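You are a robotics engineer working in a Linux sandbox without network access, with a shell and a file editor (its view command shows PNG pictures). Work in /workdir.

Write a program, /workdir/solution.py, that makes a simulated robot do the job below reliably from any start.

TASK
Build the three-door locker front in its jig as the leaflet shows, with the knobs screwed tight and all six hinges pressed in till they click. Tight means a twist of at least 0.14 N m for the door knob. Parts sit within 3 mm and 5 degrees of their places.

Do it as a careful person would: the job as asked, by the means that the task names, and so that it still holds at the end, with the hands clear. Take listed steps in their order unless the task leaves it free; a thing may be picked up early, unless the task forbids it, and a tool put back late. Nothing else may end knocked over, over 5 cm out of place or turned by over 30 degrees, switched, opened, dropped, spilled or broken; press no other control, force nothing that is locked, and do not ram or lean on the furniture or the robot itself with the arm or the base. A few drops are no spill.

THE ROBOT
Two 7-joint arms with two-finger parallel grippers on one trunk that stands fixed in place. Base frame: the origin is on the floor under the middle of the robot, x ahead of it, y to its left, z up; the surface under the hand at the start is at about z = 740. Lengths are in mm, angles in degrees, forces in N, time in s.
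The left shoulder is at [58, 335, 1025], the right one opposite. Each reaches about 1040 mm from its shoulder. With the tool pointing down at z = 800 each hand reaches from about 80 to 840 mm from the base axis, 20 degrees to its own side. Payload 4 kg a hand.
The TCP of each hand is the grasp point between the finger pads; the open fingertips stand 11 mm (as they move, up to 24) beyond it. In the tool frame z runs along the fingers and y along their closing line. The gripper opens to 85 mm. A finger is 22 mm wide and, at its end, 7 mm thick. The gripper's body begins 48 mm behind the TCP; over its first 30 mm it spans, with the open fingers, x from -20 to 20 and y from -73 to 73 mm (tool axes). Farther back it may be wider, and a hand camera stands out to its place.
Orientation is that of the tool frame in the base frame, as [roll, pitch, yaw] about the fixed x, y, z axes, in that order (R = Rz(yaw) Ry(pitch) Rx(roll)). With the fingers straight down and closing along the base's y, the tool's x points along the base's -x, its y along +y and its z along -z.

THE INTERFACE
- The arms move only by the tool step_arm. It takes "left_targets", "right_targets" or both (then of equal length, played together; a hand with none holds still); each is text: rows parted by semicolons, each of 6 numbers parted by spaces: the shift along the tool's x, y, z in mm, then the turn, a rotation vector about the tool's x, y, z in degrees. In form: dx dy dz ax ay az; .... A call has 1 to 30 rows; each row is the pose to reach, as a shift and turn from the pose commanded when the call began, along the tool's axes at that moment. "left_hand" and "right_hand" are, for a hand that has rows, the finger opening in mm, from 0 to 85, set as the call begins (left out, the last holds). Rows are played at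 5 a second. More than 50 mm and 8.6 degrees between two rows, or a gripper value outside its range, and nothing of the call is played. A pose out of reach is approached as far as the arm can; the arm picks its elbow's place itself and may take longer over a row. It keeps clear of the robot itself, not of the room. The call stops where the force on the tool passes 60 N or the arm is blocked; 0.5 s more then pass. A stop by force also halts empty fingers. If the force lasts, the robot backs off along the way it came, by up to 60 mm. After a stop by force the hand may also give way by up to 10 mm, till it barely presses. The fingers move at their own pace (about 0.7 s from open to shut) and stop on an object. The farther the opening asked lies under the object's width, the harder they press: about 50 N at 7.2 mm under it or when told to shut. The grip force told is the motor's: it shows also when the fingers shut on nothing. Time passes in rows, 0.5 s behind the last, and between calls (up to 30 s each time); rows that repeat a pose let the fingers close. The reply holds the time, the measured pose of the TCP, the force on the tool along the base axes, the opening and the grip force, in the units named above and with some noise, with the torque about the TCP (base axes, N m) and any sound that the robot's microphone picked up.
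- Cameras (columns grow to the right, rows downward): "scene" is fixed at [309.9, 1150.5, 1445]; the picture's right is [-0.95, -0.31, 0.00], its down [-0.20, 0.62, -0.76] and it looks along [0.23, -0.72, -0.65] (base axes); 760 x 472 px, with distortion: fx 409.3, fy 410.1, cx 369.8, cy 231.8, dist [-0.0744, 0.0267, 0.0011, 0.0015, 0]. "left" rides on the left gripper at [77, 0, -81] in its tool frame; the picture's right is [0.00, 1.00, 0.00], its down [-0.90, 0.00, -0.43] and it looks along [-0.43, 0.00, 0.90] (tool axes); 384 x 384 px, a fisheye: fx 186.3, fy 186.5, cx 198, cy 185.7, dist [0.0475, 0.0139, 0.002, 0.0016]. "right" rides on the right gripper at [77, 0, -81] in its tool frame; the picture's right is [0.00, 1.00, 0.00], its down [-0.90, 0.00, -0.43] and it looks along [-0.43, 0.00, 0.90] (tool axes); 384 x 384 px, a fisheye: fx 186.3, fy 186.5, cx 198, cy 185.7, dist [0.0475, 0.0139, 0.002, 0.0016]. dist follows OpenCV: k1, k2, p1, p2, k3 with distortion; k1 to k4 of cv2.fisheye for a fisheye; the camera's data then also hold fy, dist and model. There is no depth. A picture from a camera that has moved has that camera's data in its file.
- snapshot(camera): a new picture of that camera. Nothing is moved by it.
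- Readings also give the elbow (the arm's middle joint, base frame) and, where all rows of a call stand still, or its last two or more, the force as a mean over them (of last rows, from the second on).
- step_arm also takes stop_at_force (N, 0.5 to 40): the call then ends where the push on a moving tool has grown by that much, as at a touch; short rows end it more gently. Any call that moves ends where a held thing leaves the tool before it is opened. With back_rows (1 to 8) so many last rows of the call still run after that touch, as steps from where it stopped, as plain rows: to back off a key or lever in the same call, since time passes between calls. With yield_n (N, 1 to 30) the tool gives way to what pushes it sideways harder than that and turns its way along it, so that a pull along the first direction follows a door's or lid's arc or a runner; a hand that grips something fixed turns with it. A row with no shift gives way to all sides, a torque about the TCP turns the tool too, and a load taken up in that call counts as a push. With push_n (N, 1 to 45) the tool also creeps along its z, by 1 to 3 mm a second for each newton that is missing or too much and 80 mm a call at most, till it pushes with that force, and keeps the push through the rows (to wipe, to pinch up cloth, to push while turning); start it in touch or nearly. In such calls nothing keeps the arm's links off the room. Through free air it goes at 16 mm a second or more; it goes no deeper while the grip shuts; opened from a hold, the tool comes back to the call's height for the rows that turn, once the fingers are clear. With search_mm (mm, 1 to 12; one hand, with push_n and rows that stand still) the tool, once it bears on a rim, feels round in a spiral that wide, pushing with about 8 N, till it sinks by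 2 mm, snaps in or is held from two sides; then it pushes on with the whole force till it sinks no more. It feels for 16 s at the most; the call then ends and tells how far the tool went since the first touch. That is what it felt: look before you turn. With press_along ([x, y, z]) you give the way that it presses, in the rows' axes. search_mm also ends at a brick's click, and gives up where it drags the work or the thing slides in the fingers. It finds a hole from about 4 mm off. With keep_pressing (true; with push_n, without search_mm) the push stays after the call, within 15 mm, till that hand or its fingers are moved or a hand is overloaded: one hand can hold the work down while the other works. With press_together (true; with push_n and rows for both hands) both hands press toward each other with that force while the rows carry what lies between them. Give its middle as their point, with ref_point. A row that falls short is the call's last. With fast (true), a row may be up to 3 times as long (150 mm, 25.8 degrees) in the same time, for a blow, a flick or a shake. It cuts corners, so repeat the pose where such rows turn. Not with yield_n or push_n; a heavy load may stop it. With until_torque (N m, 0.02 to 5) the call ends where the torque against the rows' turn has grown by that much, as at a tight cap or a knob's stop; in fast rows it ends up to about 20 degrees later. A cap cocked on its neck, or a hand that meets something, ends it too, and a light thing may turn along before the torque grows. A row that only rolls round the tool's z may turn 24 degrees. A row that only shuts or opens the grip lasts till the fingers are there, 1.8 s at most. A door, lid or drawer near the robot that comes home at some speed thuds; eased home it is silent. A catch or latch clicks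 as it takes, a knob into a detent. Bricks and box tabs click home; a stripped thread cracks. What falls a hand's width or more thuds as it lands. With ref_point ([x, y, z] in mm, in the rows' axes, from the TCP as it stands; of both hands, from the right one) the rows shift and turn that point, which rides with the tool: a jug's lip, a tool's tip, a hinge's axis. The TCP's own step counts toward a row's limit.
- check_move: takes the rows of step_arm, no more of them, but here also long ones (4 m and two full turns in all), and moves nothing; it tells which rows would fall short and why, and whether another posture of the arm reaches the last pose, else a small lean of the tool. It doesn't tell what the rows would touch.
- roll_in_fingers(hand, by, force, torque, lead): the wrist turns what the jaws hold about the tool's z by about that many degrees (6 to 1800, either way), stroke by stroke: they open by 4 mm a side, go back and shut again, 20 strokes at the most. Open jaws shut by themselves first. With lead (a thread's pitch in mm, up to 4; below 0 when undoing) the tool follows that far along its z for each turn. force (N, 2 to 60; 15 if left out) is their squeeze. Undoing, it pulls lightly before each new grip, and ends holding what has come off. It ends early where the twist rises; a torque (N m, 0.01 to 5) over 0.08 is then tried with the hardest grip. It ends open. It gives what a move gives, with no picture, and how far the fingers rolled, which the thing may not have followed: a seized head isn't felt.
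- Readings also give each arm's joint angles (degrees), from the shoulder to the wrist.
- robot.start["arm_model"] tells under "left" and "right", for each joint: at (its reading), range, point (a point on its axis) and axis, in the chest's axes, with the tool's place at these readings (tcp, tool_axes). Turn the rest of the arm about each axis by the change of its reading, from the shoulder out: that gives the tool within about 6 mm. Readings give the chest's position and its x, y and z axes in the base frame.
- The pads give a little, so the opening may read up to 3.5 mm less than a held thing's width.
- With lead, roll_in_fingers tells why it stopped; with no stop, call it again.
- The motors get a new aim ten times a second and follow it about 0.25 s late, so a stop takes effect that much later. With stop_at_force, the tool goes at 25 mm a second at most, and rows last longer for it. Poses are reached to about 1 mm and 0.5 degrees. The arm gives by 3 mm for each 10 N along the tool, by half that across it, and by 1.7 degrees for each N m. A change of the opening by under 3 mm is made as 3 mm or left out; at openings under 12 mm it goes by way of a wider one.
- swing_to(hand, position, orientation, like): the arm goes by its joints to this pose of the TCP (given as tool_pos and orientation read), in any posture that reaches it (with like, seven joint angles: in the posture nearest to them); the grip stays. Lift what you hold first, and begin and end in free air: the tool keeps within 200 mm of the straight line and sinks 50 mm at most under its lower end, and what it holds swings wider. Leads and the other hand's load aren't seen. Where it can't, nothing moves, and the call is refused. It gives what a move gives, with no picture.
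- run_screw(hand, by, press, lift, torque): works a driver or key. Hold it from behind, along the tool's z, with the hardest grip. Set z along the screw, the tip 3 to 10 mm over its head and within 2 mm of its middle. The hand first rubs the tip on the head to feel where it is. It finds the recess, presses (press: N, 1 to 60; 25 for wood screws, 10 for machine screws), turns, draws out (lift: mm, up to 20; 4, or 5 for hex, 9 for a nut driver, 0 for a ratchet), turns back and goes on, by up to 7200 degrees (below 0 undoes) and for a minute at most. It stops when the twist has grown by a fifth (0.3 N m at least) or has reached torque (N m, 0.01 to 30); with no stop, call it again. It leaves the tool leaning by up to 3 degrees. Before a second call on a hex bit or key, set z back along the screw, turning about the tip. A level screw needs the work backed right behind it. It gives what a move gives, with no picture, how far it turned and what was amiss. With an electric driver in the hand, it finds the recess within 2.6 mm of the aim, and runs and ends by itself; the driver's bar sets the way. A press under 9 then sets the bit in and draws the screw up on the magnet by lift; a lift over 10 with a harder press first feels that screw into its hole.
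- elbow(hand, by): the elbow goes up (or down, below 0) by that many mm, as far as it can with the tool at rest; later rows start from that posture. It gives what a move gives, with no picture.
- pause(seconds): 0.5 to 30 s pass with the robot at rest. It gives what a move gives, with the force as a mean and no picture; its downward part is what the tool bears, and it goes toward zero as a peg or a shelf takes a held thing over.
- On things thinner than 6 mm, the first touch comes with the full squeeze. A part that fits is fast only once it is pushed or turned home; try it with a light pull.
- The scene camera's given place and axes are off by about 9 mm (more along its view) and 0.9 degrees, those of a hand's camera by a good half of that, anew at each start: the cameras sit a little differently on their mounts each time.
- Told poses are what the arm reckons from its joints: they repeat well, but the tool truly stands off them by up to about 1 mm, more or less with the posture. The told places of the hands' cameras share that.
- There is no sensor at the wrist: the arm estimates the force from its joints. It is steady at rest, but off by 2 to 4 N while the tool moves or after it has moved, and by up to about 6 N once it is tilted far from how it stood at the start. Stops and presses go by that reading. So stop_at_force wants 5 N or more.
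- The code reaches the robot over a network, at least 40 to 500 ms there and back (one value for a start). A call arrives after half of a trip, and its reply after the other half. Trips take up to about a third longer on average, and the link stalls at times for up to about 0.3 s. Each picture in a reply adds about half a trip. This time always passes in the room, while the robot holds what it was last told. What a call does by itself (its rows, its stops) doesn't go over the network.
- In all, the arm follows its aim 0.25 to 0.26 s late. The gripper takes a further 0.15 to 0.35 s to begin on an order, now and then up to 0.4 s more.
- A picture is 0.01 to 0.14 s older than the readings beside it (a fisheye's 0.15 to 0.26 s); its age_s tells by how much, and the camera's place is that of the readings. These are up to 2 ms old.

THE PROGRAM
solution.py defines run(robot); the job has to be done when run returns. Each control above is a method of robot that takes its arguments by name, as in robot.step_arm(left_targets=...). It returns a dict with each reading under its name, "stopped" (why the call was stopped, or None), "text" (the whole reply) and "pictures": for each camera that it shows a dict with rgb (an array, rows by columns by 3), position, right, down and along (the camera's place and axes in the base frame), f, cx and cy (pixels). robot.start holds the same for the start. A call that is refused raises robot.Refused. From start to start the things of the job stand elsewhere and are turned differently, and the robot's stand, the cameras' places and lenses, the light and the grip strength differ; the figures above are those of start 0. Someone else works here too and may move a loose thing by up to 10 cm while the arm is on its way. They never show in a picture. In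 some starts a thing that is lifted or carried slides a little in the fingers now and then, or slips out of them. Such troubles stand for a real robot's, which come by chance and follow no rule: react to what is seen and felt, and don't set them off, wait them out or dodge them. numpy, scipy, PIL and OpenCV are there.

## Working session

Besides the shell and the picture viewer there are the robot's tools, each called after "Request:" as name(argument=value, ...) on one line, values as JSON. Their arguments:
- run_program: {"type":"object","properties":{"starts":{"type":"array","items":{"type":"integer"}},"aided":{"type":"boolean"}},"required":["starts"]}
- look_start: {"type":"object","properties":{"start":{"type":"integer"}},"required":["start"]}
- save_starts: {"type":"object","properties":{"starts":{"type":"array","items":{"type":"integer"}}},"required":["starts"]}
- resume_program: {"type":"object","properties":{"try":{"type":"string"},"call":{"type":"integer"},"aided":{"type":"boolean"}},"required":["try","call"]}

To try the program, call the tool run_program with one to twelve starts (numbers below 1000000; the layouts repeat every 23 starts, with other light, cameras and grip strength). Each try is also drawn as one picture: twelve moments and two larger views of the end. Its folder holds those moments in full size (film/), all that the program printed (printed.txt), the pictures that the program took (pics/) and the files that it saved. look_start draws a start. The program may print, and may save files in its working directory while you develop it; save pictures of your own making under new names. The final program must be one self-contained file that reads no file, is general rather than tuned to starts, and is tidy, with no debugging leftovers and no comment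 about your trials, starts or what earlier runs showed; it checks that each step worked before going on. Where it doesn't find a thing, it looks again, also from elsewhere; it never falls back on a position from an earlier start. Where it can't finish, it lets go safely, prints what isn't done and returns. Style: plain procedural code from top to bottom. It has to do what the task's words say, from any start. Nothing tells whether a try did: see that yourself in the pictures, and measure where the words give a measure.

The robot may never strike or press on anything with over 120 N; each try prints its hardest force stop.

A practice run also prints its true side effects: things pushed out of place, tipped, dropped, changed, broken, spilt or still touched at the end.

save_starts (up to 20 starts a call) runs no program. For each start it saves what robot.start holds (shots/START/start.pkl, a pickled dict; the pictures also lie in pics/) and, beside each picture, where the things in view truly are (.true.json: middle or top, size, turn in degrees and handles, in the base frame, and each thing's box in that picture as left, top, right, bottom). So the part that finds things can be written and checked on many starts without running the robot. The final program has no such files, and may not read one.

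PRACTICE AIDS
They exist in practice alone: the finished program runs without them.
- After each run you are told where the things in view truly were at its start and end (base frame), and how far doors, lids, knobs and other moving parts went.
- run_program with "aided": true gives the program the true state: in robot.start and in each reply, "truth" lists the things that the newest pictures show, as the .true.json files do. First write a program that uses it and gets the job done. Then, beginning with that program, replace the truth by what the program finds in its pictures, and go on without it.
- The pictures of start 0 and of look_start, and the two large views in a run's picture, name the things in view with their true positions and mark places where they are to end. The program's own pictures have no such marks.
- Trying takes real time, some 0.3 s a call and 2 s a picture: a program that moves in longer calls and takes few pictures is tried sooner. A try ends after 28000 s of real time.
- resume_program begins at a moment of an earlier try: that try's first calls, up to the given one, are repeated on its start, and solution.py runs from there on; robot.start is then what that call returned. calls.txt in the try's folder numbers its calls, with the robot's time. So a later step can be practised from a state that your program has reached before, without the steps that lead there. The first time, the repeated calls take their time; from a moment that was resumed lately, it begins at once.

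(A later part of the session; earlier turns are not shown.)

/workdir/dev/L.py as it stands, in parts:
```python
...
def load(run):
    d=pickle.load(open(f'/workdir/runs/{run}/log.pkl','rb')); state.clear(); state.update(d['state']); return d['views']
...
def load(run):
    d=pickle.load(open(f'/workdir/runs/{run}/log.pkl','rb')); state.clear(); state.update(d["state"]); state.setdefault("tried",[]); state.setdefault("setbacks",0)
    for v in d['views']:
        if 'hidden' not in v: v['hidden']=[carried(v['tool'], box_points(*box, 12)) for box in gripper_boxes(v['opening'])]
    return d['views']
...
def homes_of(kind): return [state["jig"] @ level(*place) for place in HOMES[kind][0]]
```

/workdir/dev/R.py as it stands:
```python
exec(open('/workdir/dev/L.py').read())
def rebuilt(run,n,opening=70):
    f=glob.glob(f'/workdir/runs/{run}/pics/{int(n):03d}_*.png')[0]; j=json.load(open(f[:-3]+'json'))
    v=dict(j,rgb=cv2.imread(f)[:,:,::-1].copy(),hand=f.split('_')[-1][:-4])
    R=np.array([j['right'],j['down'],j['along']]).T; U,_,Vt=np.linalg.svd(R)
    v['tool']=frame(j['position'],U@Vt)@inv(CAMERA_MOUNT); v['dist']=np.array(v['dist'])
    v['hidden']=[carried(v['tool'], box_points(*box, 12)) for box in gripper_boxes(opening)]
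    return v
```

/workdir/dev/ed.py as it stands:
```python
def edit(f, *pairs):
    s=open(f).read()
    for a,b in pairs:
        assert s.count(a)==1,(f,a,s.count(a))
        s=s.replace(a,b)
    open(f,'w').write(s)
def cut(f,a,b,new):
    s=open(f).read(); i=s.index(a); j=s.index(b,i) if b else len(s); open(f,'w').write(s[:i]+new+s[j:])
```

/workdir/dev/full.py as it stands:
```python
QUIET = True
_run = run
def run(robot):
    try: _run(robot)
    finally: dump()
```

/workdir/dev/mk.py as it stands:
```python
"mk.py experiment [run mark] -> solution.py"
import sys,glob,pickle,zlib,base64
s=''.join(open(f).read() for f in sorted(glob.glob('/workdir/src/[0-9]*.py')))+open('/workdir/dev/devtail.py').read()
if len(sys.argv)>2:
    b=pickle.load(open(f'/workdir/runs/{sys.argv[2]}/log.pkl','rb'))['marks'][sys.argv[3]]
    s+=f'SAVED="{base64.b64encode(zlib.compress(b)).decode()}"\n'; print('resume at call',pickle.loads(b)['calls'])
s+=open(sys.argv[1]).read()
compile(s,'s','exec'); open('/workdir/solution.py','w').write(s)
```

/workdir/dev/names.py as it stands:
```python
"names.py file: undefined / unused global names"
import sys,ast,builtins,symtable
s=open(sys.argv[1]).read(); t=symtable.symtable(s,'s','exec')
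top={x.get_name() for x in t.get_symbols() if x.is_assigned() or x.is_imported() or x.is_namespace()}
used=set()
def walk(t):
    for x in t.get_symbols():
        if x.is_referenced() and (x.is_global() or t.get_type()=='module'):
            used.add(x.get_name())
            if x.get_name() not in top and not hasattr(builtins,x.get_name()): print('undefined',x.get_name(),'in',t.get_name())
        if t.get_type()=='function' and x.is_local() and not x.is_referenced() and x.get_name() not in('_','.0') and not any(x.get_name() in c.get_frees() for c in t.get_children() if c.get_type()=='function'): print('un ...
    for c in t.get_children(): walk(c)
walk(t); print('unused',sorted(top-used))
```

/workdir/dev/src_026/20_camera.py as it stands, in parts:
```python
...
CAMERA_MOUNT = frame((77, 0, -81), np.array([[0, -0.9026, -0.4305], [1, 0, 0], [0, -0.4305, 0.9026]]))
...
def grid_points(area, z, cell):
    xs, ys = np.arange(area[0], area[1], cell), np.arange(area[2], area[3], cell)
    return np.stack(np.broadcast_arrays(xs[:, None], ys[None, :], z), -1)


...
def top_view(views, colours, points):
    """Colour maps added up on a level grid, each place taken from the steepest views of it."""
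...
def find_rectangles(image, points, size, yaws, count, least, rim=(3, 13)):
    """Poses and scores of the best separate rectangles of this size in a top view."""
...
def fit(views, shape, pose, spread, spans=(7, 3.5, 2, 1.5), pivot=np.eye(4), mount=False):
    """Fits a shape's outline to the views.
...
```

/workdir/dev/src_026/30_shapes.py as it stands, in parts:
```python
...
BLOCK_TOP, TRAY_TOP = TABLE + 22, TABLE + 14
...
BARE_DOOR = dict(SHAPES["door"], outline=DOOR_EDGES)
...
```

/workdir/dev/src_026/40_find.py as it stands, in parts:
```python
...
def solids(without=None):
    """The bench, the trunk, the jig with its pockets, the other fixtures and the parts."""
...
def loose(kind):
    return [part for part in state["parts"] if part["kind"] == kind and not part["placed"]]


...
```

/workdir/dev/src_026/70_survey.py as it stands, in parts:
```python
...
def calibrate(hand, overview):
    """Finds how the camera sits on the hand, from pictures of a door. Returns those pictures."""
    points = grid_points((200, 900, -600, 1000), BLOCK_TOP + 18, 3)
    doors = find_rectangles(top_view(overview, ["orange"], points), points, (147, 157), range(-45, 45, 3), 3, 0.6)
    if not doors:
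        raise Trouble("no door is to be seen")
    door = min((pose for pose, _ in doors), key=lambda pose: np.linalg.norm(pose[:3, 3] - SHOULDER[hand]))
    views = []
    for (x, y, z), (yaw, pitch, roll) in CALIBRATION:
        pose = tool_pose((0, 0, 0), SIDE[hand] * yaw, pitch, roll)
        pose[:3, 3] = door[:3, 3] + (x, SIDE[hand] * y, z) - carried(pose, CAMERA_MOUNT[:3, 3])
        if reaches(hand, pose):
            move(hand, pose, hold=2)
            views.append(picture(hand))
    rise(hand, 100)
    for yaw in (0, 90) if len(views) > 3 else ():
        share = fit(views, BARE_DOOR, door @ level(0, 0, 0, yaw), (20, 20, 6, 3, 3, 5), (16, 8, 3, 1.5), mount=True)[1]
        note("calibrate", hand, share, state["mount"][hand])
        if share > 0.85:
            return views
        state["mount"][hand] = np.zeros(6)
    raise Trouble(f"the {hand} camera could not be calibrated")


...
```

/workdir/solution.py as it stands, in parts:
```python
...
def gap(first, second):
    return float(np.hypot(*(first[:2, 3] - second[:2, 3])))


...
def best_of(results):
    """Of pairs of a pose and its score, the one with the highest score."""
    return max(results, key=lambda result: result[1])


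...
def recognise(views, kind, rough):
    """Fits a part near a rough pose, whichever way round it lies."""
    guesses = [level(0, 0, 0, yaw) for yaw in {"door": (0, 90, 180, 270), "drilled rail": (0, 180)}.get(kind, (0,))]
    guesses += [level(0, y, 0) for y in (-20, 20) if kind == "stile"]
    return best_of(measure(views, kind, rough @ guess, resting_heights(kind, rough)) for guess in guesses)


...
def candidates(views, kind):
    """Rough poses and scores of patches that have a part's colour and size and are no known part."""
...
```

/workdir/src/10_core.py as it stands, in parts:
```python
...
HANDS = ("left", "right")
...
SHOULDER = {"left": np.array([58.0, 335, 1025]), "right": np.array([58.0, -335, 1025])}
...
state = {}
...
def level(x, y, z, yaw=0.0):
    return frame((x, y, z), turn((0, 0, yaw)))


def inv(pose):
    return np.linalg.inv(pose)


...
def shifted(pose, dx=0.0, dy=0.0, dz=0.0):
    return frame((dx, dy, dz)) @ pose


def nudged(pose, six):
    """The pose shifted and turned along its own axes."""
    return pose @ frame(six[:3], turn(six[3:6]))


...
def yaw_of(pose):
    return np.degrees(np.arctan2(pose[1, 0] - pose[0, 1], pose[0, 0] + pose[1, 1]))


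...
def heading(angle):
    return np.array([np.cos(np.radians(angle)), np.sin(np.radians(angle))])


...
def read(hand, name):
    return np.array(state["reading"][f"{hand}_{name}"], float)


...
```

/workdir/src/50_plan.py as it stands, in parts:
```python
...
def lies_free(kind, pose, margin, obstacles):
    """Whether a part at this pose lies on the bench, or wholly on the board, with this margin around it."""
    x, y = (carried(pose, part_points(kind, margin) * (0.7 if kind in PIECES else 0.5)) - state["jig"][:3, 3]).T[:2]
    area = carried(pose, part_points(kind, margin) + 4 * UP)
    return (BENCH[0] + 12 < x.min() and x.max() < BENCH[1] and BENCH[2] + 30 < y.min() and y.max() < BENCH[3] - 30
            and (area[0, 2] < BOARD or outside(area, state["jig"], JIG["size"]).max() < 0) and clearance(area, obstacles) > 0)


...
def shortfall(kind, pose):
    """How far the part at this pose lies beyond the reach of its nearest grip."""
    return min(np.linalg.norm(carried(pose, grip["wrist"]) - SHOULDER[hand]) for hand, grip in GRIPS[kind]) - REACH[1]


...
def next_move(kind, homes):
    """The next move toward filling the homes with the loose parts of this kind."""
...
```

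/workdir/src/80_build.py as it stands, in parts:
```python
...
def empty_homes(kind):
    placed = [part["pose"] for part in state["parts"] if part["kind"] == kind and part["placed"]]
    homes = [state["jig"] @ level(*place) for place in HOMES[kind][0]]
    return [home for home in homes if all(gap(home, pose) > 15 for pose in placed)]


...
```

View /workdir/m.png

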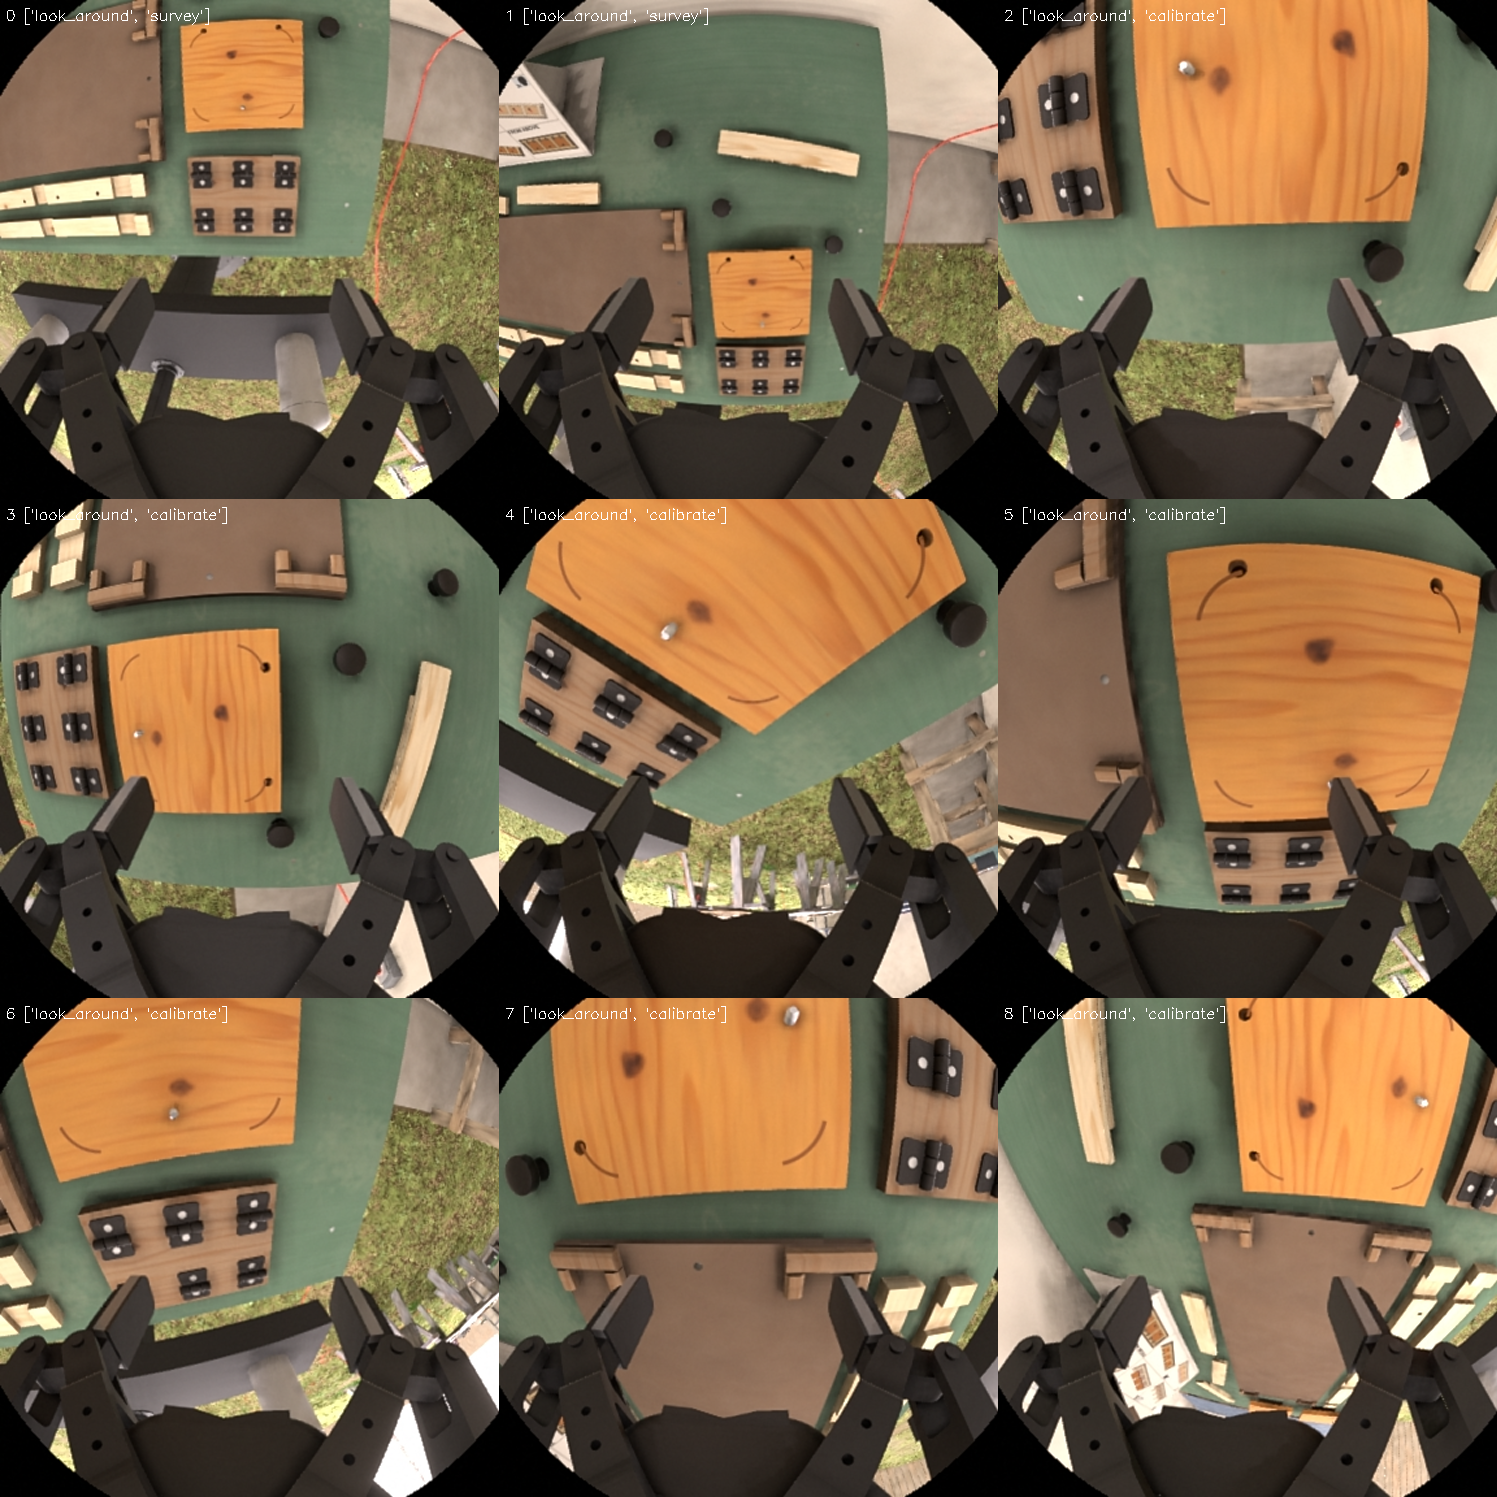

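```bash
cd /workdir; cat > dev/t22.py <<'E'
exec(open('/workdir/dev/L.py').read())
import time
note=lambda *a:None
rng=np.random.default_rng(int(sys.argv[1]))
def attempt(hand,ov,views,plan):
    state['mount'][hand]=np.zeros(6)
    points = grid_points((200, 900, -600, 1000), BLOCK_TOP + 18, 3)
    doors = find_rectangles(top_view(ov, ["orange"], points), points, (147, 157), range(-45, 45, 3), 3, 0.6)
    if not doors: return 0,np.zeros(6)
    door = min((pose for pose, _ in doors), key=lambda pose: np.linalg.norm(pose[:3, 3] - SHOULDER[hand]))
    for yaw in (0,90):
        pose=door@level(0,0,0,yaw)
        for spans in plan:
            pose,share=fit(views,BARE_DOOR,pose,(20,20,6,3,3,5),spans,mount=True)
        if share>0.85: return share,state['mount'][hand].copy()
        state['mount'][hand]=np.zeros(6)
    return share,np.zeros(6)
plans={'old':[(16,8,3,1.5)],'new':[(28,16,8),(16,8,4),(8,3,1.5)]}
for run in sys.argv[2:]:
    V=load(run); true={h:state['mount'][h].copy() for h in HANDS}
    for hand in HANDS:
        sv=[v for v in V if v['hand']==hand and v['stack'][-1] in('survey','calibrate')]
        n=2 if hand=='right' else 4
        ov=sv[:n]; cv=[v for v in sv[n:n+7] if v['stack'][-1]=='calibrate']
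        for k in range(3):
            want=np.r_[rng.normal(0,6,3),rng.normal(0,.5,3)] if k else true[hand]
            # shift tool so that the same camera pose corresponds to mount 'want'
            fix=nudged(CAMERA_MOUNT,true[hand])@inv(nudged(CAMERA_MOUNT,want))
            mk=lambda vs:[{**{a:b for a,b in v.items() if a not in('mask','masked')},'tool':v['tool']@fix} for v in vs]
            o=f'{run} {hand[0]} {np.linalg.norm(want[:3]):.0f}'
            for name,plan in plans.items():
                t=time.time(); s,m=attempt(hand,mk(ov),mk(cv),plan); o+=f' | {name} {s:.2f} {abs(m-want)[:3].max():.2f} {abs(m-want)[3:].max():.2f} {time.time()-t:.0f}s'
            print(o,flush=True)
E
(python3 dev/t22.py 1 027_start13 027_start2 026_start230 026_start231 > /tmp/a.txt &  python3 dev/t22.py 2 026_start233 026_start235 026_start237 026_start238 > /tmp/b.txt; wait); cat /tmp/a.txt /tmp/b.txt
```

```text
027_start13 l 2 | old 1.00 0.00 0.00 1s | new 0.99 0.09 0.03 2s
027_start13 l 6 | old 1.00 0.01 0.00 1s | new 0.99 0.09 0.03 1s
027_start13 l 5 | old 1.00 0.01 0.01 1s | new 0.99 0.09 0.03 2s
027_start13 r 13 | old 0.39 8.31 0.36 1s | new 0.96 0.27 0.10 1s
027_start13 r 5 | old 0.96 0.23 0.08 1s | new 0.96 0.27 0.10 1s
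027_start13 r 5 | old 0.96 0.23 0.08 1s | new 0.96 0.27 0.10 2s
027_start2 l 9 | old 0.89 0.00 0.00 1s | new 0.91 0.31 0.07 2s
027_start2 l 20 | old 0.40 16.27 0.21 1s | new 0.91 0.31 0.07 1s
027_start2 l 15 | old 0.27 12.71 1.02 1s | new 0.91 0.31 0.07 1s
027_start2 r 11 | old 1.00 0.00 0.00 1s | new 1.00 0.06 0.05 1s
027_start2 r 10 | old 1.00 0.08 0.04 1s | new 1.00 0.06 0.05 1s
027_start2 r 6 | old 1.00 0.11 0.05 1s | new 1.00 0.06 0.05 2s
026_start230 l 11 | old 0.99 0.00 0.00 1s | new 0.98 0.05 0.02 2s
026_start230 l 7 | old 0.99 0.04 0.01 1s | new 0.98 0.05 0.02 1s
026_start230 l 10 | old 0.99 0.17 0.02 1s | new 0.98 0.05 0.02 1s
026_start230 r 11 | old 1.00 0.00 0.00 1s | new 1.00 0.05 0.01 1s
026_start230 r 6 | old 1.00 0.04 0.02 1s | new 1.00 0.05 0.01 1s
026_start230 r 11 | old 1.00 0.04 0.01 1s | new 1.00 0.05 0.01 2s
026_start231 l 7 | old 1.00 0.00 0.00 0s | new 1.00 0.04 0.02 1s
026_start231 l 7 | old 1.00 0.01 0.00 1s | new 1.00 0.05 0.01 1s
026_start231 l 5 | old 1.00 0.07 0.07 1s | new 1.00 0.05 0.02 1s
026_start231 r 4 | old 1.00 0.00 0.00 1s | new 1.00 0.05 0.01 1s
026_start231 r 8 | old 1.00 0.00 0.00 1s | new 1.00 0.05 0.01 1s
026_start231 r 6 | old 1.00 0.02 0.01 0s | new 1.00 0.05 0.01 1s
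026_start233 l 5 | old 1.00 0.00 0.00 1s | new 1.00 0.17 0.05 2s
026_start233 l 4 | old 1.00 0.01 0.01 1s | new 1.00 0.17 0.05 1s
026_start233 l 5 | old 1.00 0.01 0.00 1s | new 1.00 0.17 0.05 2s
026_start233 r 3 | old 1.00 0.00 0.00 1s | new 1.00 0.14 0.03 1s
026_start233 r 6 | old 1.00 0.02 0.01 1s | new 1.00 0.14 0.03 1s
026_start233 r 7 | old 1.00 0.03 0.02 1s | new 1.00 0.14 0.03 2s
026_start235 l 7 | old 1.00 0.00 0.00 1s | new 1.00 0.02 0.01 2s
026_start235 l 15 | old 0.34 12.34 0.86 1s | new 1.00 0.02 0.01 1s
026_start235 l 8 | old 1.00 0.00 0.00 1s | new 1.00 0.02 0.01 1s
026_start235 r 12 | old 1.00 0.00 0.00 1s | new 1.00 0.03 0.01 1s
026_start235 r 9 | old 1.00 0.02 0.01 1s | new 1.00 0.03 0.01 1s
026_start235 r 9 | old 1.00 0.01 0.01 1s | new 1.00 0.03 0.01 1s
026_start237 l 13 | old 1.00 0.00 0.00 1s | new 1.00 0.01 0.01 2s
026_start237 l 15 | old 0.38 11.24 0.71 2s | new 1.00 0.01 0.01 1s
026_start237 l 15 | old 1.00 0.02 0.00 1s | new 1.00 0.01 0.01 1s
026_start237 r 7 | old 1.00 0.00 0.00 1s | new 1.00 0.03 0.01 1s
026_start237 r 4 | old 1.00 0.00 0.00 1s | new 1.00 0.03 0.01 1s
026_start237 r 19 | old 1.00 0.16 0.08 1s | new 1.00 0.03 0.01 1s
026_start238 l 11 | old 0.99 0.00 0.00 1s | new 0.99 0.09 0.02 2s
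026_start238 l 5 | old 0.99 0.01 0.00 1s | new 0.99 0.09 0.02 1s
026_start238 l 4 | old 0.99 0.01 0.00 1s | new 0.99 0.09 0.02 1s
026_start238 r 4 | old 1.00 0.00 0.00 0s | new 1.00 0.08 0.02 1s
026_start238 r 7 | old 1.00 0.02 0.01 1s | new 1.00 0.08 0.02 1s
026_start238 r 10 | old 1.00 0.01 0.00 1s | new 1.00 0.08 0.02 1s
```

```bash
cd /workdir; grep calibrate runs/0*/notes.txt | awk '$6<0.97' | cut -c1-150; grep -A1 "calibrate [a-z]* 0.79" runs/0*/notes.txt | cut -c1-150
```

```text
runs/015_start0/notes.txt:[45 t66 v19] calibrate left 0.95 [-3.07  1.07 -7.37 -0.77 -0.1   0.23]
runs/017_start11/notes.txt:[46 t72 v19] calibrate left 0.96 [-0.44  4.61  5.55 -0.26  0.32 -0.26]
runs/022_start13/notes.txt:[22 t35 v8] calibrate right 0.53 [-2.54 -5.43  8.1  -0.9   0.74  0.61]
runs/022_start13/notes.txt:[22 t35 v8] calibrate right 0.37 [19.46 -8.72  7.01 -3.84 -2.76 -3.95]
runs/022_start13/notes.txt:[41 t61 v17] calibrate right 0.79 [ 7.58  3.63  8.19 -0.85  0.15  0.3 ]
runs/022_start13/notes.txt:[41 t61 v17] calibrate right 0.38 [19.53 -8.78  6.88 -3.93 -2.81 -3.97]
runs/023_start22/notes.txt:[22 t41 v8] calibrate right 0.96 [ 1.59 -0.99  7.65  0.01  0.19 -0.16]
runs/027_start13/notes.txt:[22 t35 v8] calibrate right 0.57 [-2.69 -5.12  8.52 -0.6   0.72  0.48]
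runs/027_start13/notes.txt:[22 t35 v8] calibrate right 0.39 [19.42 -8.53  7.29 -3.73 -2.75 -4.01]
runs/027_start13/notes.txt:[41 t61 v17] calibrate right 0.94 [ 7.85  5.21  8.31 -0.36  0.23  0.19]
runs/027_start2/notes.txt:[46 t73 v19] calibrate left 0.89 [-2.3   2.85 -8.07 -0.25  0.19  0.01]
runs/022_start13/notes.txt:[41 t61 v17] calibrate right 0.79 [ 7.58  3.63  8.19 -0.85  0.15  0.3 ]
runs/022_start13/notes.txt-[41 t61 v17] calibrate right 0.38 [19.53 -8.78  6.88 -3.93 -2.81 -3.97]
```

```bash
cd /workdir/src; cat > /tmp/e.py <<'E'
exec(open('/workdir/dev/ed.py').read())
edit('70_survey.py',('''        share = fit(views, BARE_DOOR, door @ level(0, 0, 0, yaw), (20, 20, 6, 3, 3, 5), (16, 8, 3, 1.5), mount=True)[1]
''','''        pose = door @ level(0, 0, 0, yaw)
        for spans in (28, 16, 8), (16, 8, 4), (8, 3, 1.5):
            pose, share = fit(views, BARE_DOOR, pose, (20, 20, 6, 3, 3, 5), spans, mount=True)
'''),("share > 0.85","share > 0.8"))
E
python3 /tmp/e.py; cd ..; python3 dev/chkplan.py 010_start{0..11} 2>&1 | cut -c1-220; for r in 233 235 238; do echo == $r; grep SETBACK runs/026_start$r/notes.txt; done
```

```text
0 plain: L0 | drill: L20 | stile: L0 L8 R16 L16 | door: R0 L0 L0 | knob: R0 R15>k L0 R15>k L0 | hinge: R0 L0 L0 L0 L0 L0 4
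1 plain: R4 | drill: L0 | stile: L0 R4 L8 L20 | door: R0 L0 L0 | knob: R0 R0>k L0 R0>k L0 | hinge: L0 L0 R0 L0 L0 L0 4
2 plain: L0 | drill: L0 | stile: L0 L20 L84>s R0 L35~46 L20>s L0 | door: R0 L0 L0 | knob: R0 R0>k L0 R15>k L0 | hinge: L0 L0 L0 L0 L0 L0 10
3 plain: R0 | drill: L0 | stile: L0 L12 L20 R20 | door: R0 L0 L0 | knob: R0 R0>k L0 R0>k L0 | hinge: R0 L0 L0 L0 L0 L0 4
4 plain: L0 | drill: L0 | stile: L0 R16 L16 R20 | door: L0 R0 L0 | knob: R0 R0 R0>k L0 | hinge: R0 R0 L0 L0 L6 R12 3
5 plain: R0 | drill: L0 | stile: R0 L0 L0 L8 | door: R0 L0 L0 | knob: R0 R0 R0>k L0 | hinge: R0 R0 L0 L0 L0 L0 4
6 plain: L0 | drill: L0 | stile: L0 L4 R20 L8>d L16 | door: L0 L0 L0 | knob: R0 L15>k L0 R15>k L0 | hinge: L0 L0 L0 L0 L0 L0 4
7 plain: L0 | drill: L0 | stile: L20 L25 L18~52 L12 R35>s R4 | door: R0 L0 L0 | knob: R0 R0>k L0 R0>k L0 | hinge: R0 L0 L0 L0 L0 L0 7
8 plain: R4 | drill: L20 | stile: L0 L15 L16 L26~52 L12 | door: R0 L0 L0 | knob: R0 R0>k L0 R0>k L0 | hinge: L0 L0 R0 L0 L0 FAIL1 7
9 plain: R0 | drill: FAIL1 | stile: L0 L0 L4 R4 | door: R0 L0 L0 | knob: R0 R0 R0>k L0 | hinge: R0 L0 L0 L0 L0 L0 4
10 plain: L0 | drill: L20 | stile: L16 L20 L20>s L0 R26~52 R20>s L0 | door: R0 L0 L0 | knob: L0 R0 L15>k L0 | hinge: L0 L0 L0 L0 L0 L0 9
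11 plain: L0 | drill: L0 | stile: L0 R20 L37>s R0 L0>d L57>s L8 | door: L0 L0 R0 | knob: R0 R0>k L0 R15>k L0 | hinge: R0 L0 L0 L0 L0 L0 6
== 233
[143 t288 v44] SETBACK the left hand did not get where it was sent (stopped in row 5 (left hand): the held thing left the tool; the commanded pose is now the measured one) 
[304 t834 v79] SETBACK a knob did not come up with the fingers 
== 235
[270 t676 v71] SETBACK the fingers missed a knob 
== 238
[224 t390 v65] SETBACK a door is not where it was 
[434 t1392 v100] SETBACK the right hand did not get where it was sent (stopped in row 11 (right hand): the held thing left the tool; the commanded pose is now the measured one) 
```

```bash
cd /workdir; cat > dev/t23.py <<'E'
exec(open('/workdir/dev/L.py').read())
import time
note=lambda *a:None
rng=np.random.default_rng(int(sys.argv[1])); n=0; bad=0
T0=time.time()
while time.time()-T0<float(sys.argv[2]):
    s=rng.choice([0,1,2,3,4,5,6,7,8,10,11])
    state.clear(); state.update(pickle.load(open(f'/workdir/dev/stock{s}.pkl','rb')),tried=[])
    for kind in ("plain rail","drilled rail"):
        p=loose(kind)[0]; p.update(pose=homes_of(kind)[0],placed=True)
    st=loose('stile'); part=st[rng.choice([0,1,2,3])]
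    pose=shifted(part['pose'],*heading(rng.uniform(0,360))*rng.uniform(30,100))@level(0,0,0,rng.uniform(-40,40))
    if not lies_free('stile',pose,2,solids(part)): continue
    part['pose']=pose; homes=homes_of('stile'); rng.shuffle(homes)
    for p,h in zip([p for p in st if p is not part],homes): p.update(pose=h,placed=True)
    o=f"{s} {pose[:2,3].round()} {yaw_of(pose):.0f} home {homes[3][1,3]:.0f}:"; ok=False; t=time.time()
    for k in range(7):
        try: m=next_move('stile',empty_homes('stile'))
        except Trouble: o+=' FAIL'; break
        o+=f" {m['how']}:{m['part']['kind'][0]}{m['hand'][0].upper()}{m['grip']['cost']:.0f}"
        m['part']['pose']=m['target']
        if m['how']=='fit': ok=True; break
    n+=1; bad+=not ok
    if not ok or k>2: print(o,f'{time.time()-t:.0f}s',round(shortfall('stile',part['pose'])),flush=True)
print(n,bad)
E
(python3 dev/t23.py 1 200 > /tmp/a.txt &  python3 dev/t23.py 2 200 > /tmp/b.txt; wait); cat /tmp/a.txt /tmp/b.txt
```

```text
2 [986. 746.] 5 home 604: FAIL 0s 191
2 [911. 684.] 15 home 604: drag:sL49 drag:sL26 relay:sL20 fit:sL0 7s -377
2 [955. 751.] 21 home 16: FAIL 0s 213
11 [870. 669.] 2 home -34: drag:sL26 drag:sL50 relay:sL35 fit:sL0 3s -356
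145 2
6 [999.  35.] -86 home 458: FAIL 0s -9
173 1
```

```bash
cd /workdir; cat > dev/t24.py <<'E'
exec(open('/workdir/dev/R.py').read())
import time,resource
state.update(pickle.load(open('/tmp/s234.pkl','rb'))); state['leaflet']=state['jig']@level(215,0,-12)
views=[rebuilt('026_start234',n) for n in (314,317,319)]
t=time.time(); rough=level(762,-21,758,0)
near=[p for p,_ in candidates(views,'stile') if gap(p,rough)<60]
p,s=best_of(recognise(views,'stile',g) for g in near[:1]+[rough]); print(p[:3,3],s,time.time()-t,resource.getrusage(0).ru_maxrss/1000)
E
python3 dev/t24.py; rm -rf dev/src_028; cp -r src dev/src_028; python3 dev/mk.py dev/full.py; python3 dev/names.py solution.py
```

```text
[762.44 -22.32 758.  ] 0.793317843866171 1.418541669845581 144.788
unused local step in box_points
unused local sign in straight_edge
unused local dx in straight_edge
unused local dy in straight_edge
unused local sign in box_edges
unused local corners in box_edges
unused local radius in round_edges
unused local sign in round_edges
unused local normals in round_edges
unused local placed in fit
unused local in_sight in fit
unused local agreeing in fit
unused local placed in errors
unused local swell in errors
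unused local k in genexpr
unused local x in rings
unused local kind in loose
unused local but in without_small_parts
unused local pieces in without_small_parts
unused local floor in match_any_rest
unused local depth in grips_of
unused local roll in grips_of
unused local kind in presses_of
unused local y in presses_of
unused local pose in alike
unused local held in turn_move
unused local floor in turn_move
unused local side in slides
unused local pivot in slides
unused local height in look_down_on
unused local yaw in look_down_on
unused local placed in empty_homes
unused local keep in dump
undefined SAVED in restore
unused ['DOOR_HOLE_X', 'grips_of', 'hand_points', 'restore', 'time', 'turning_grips_of']
```

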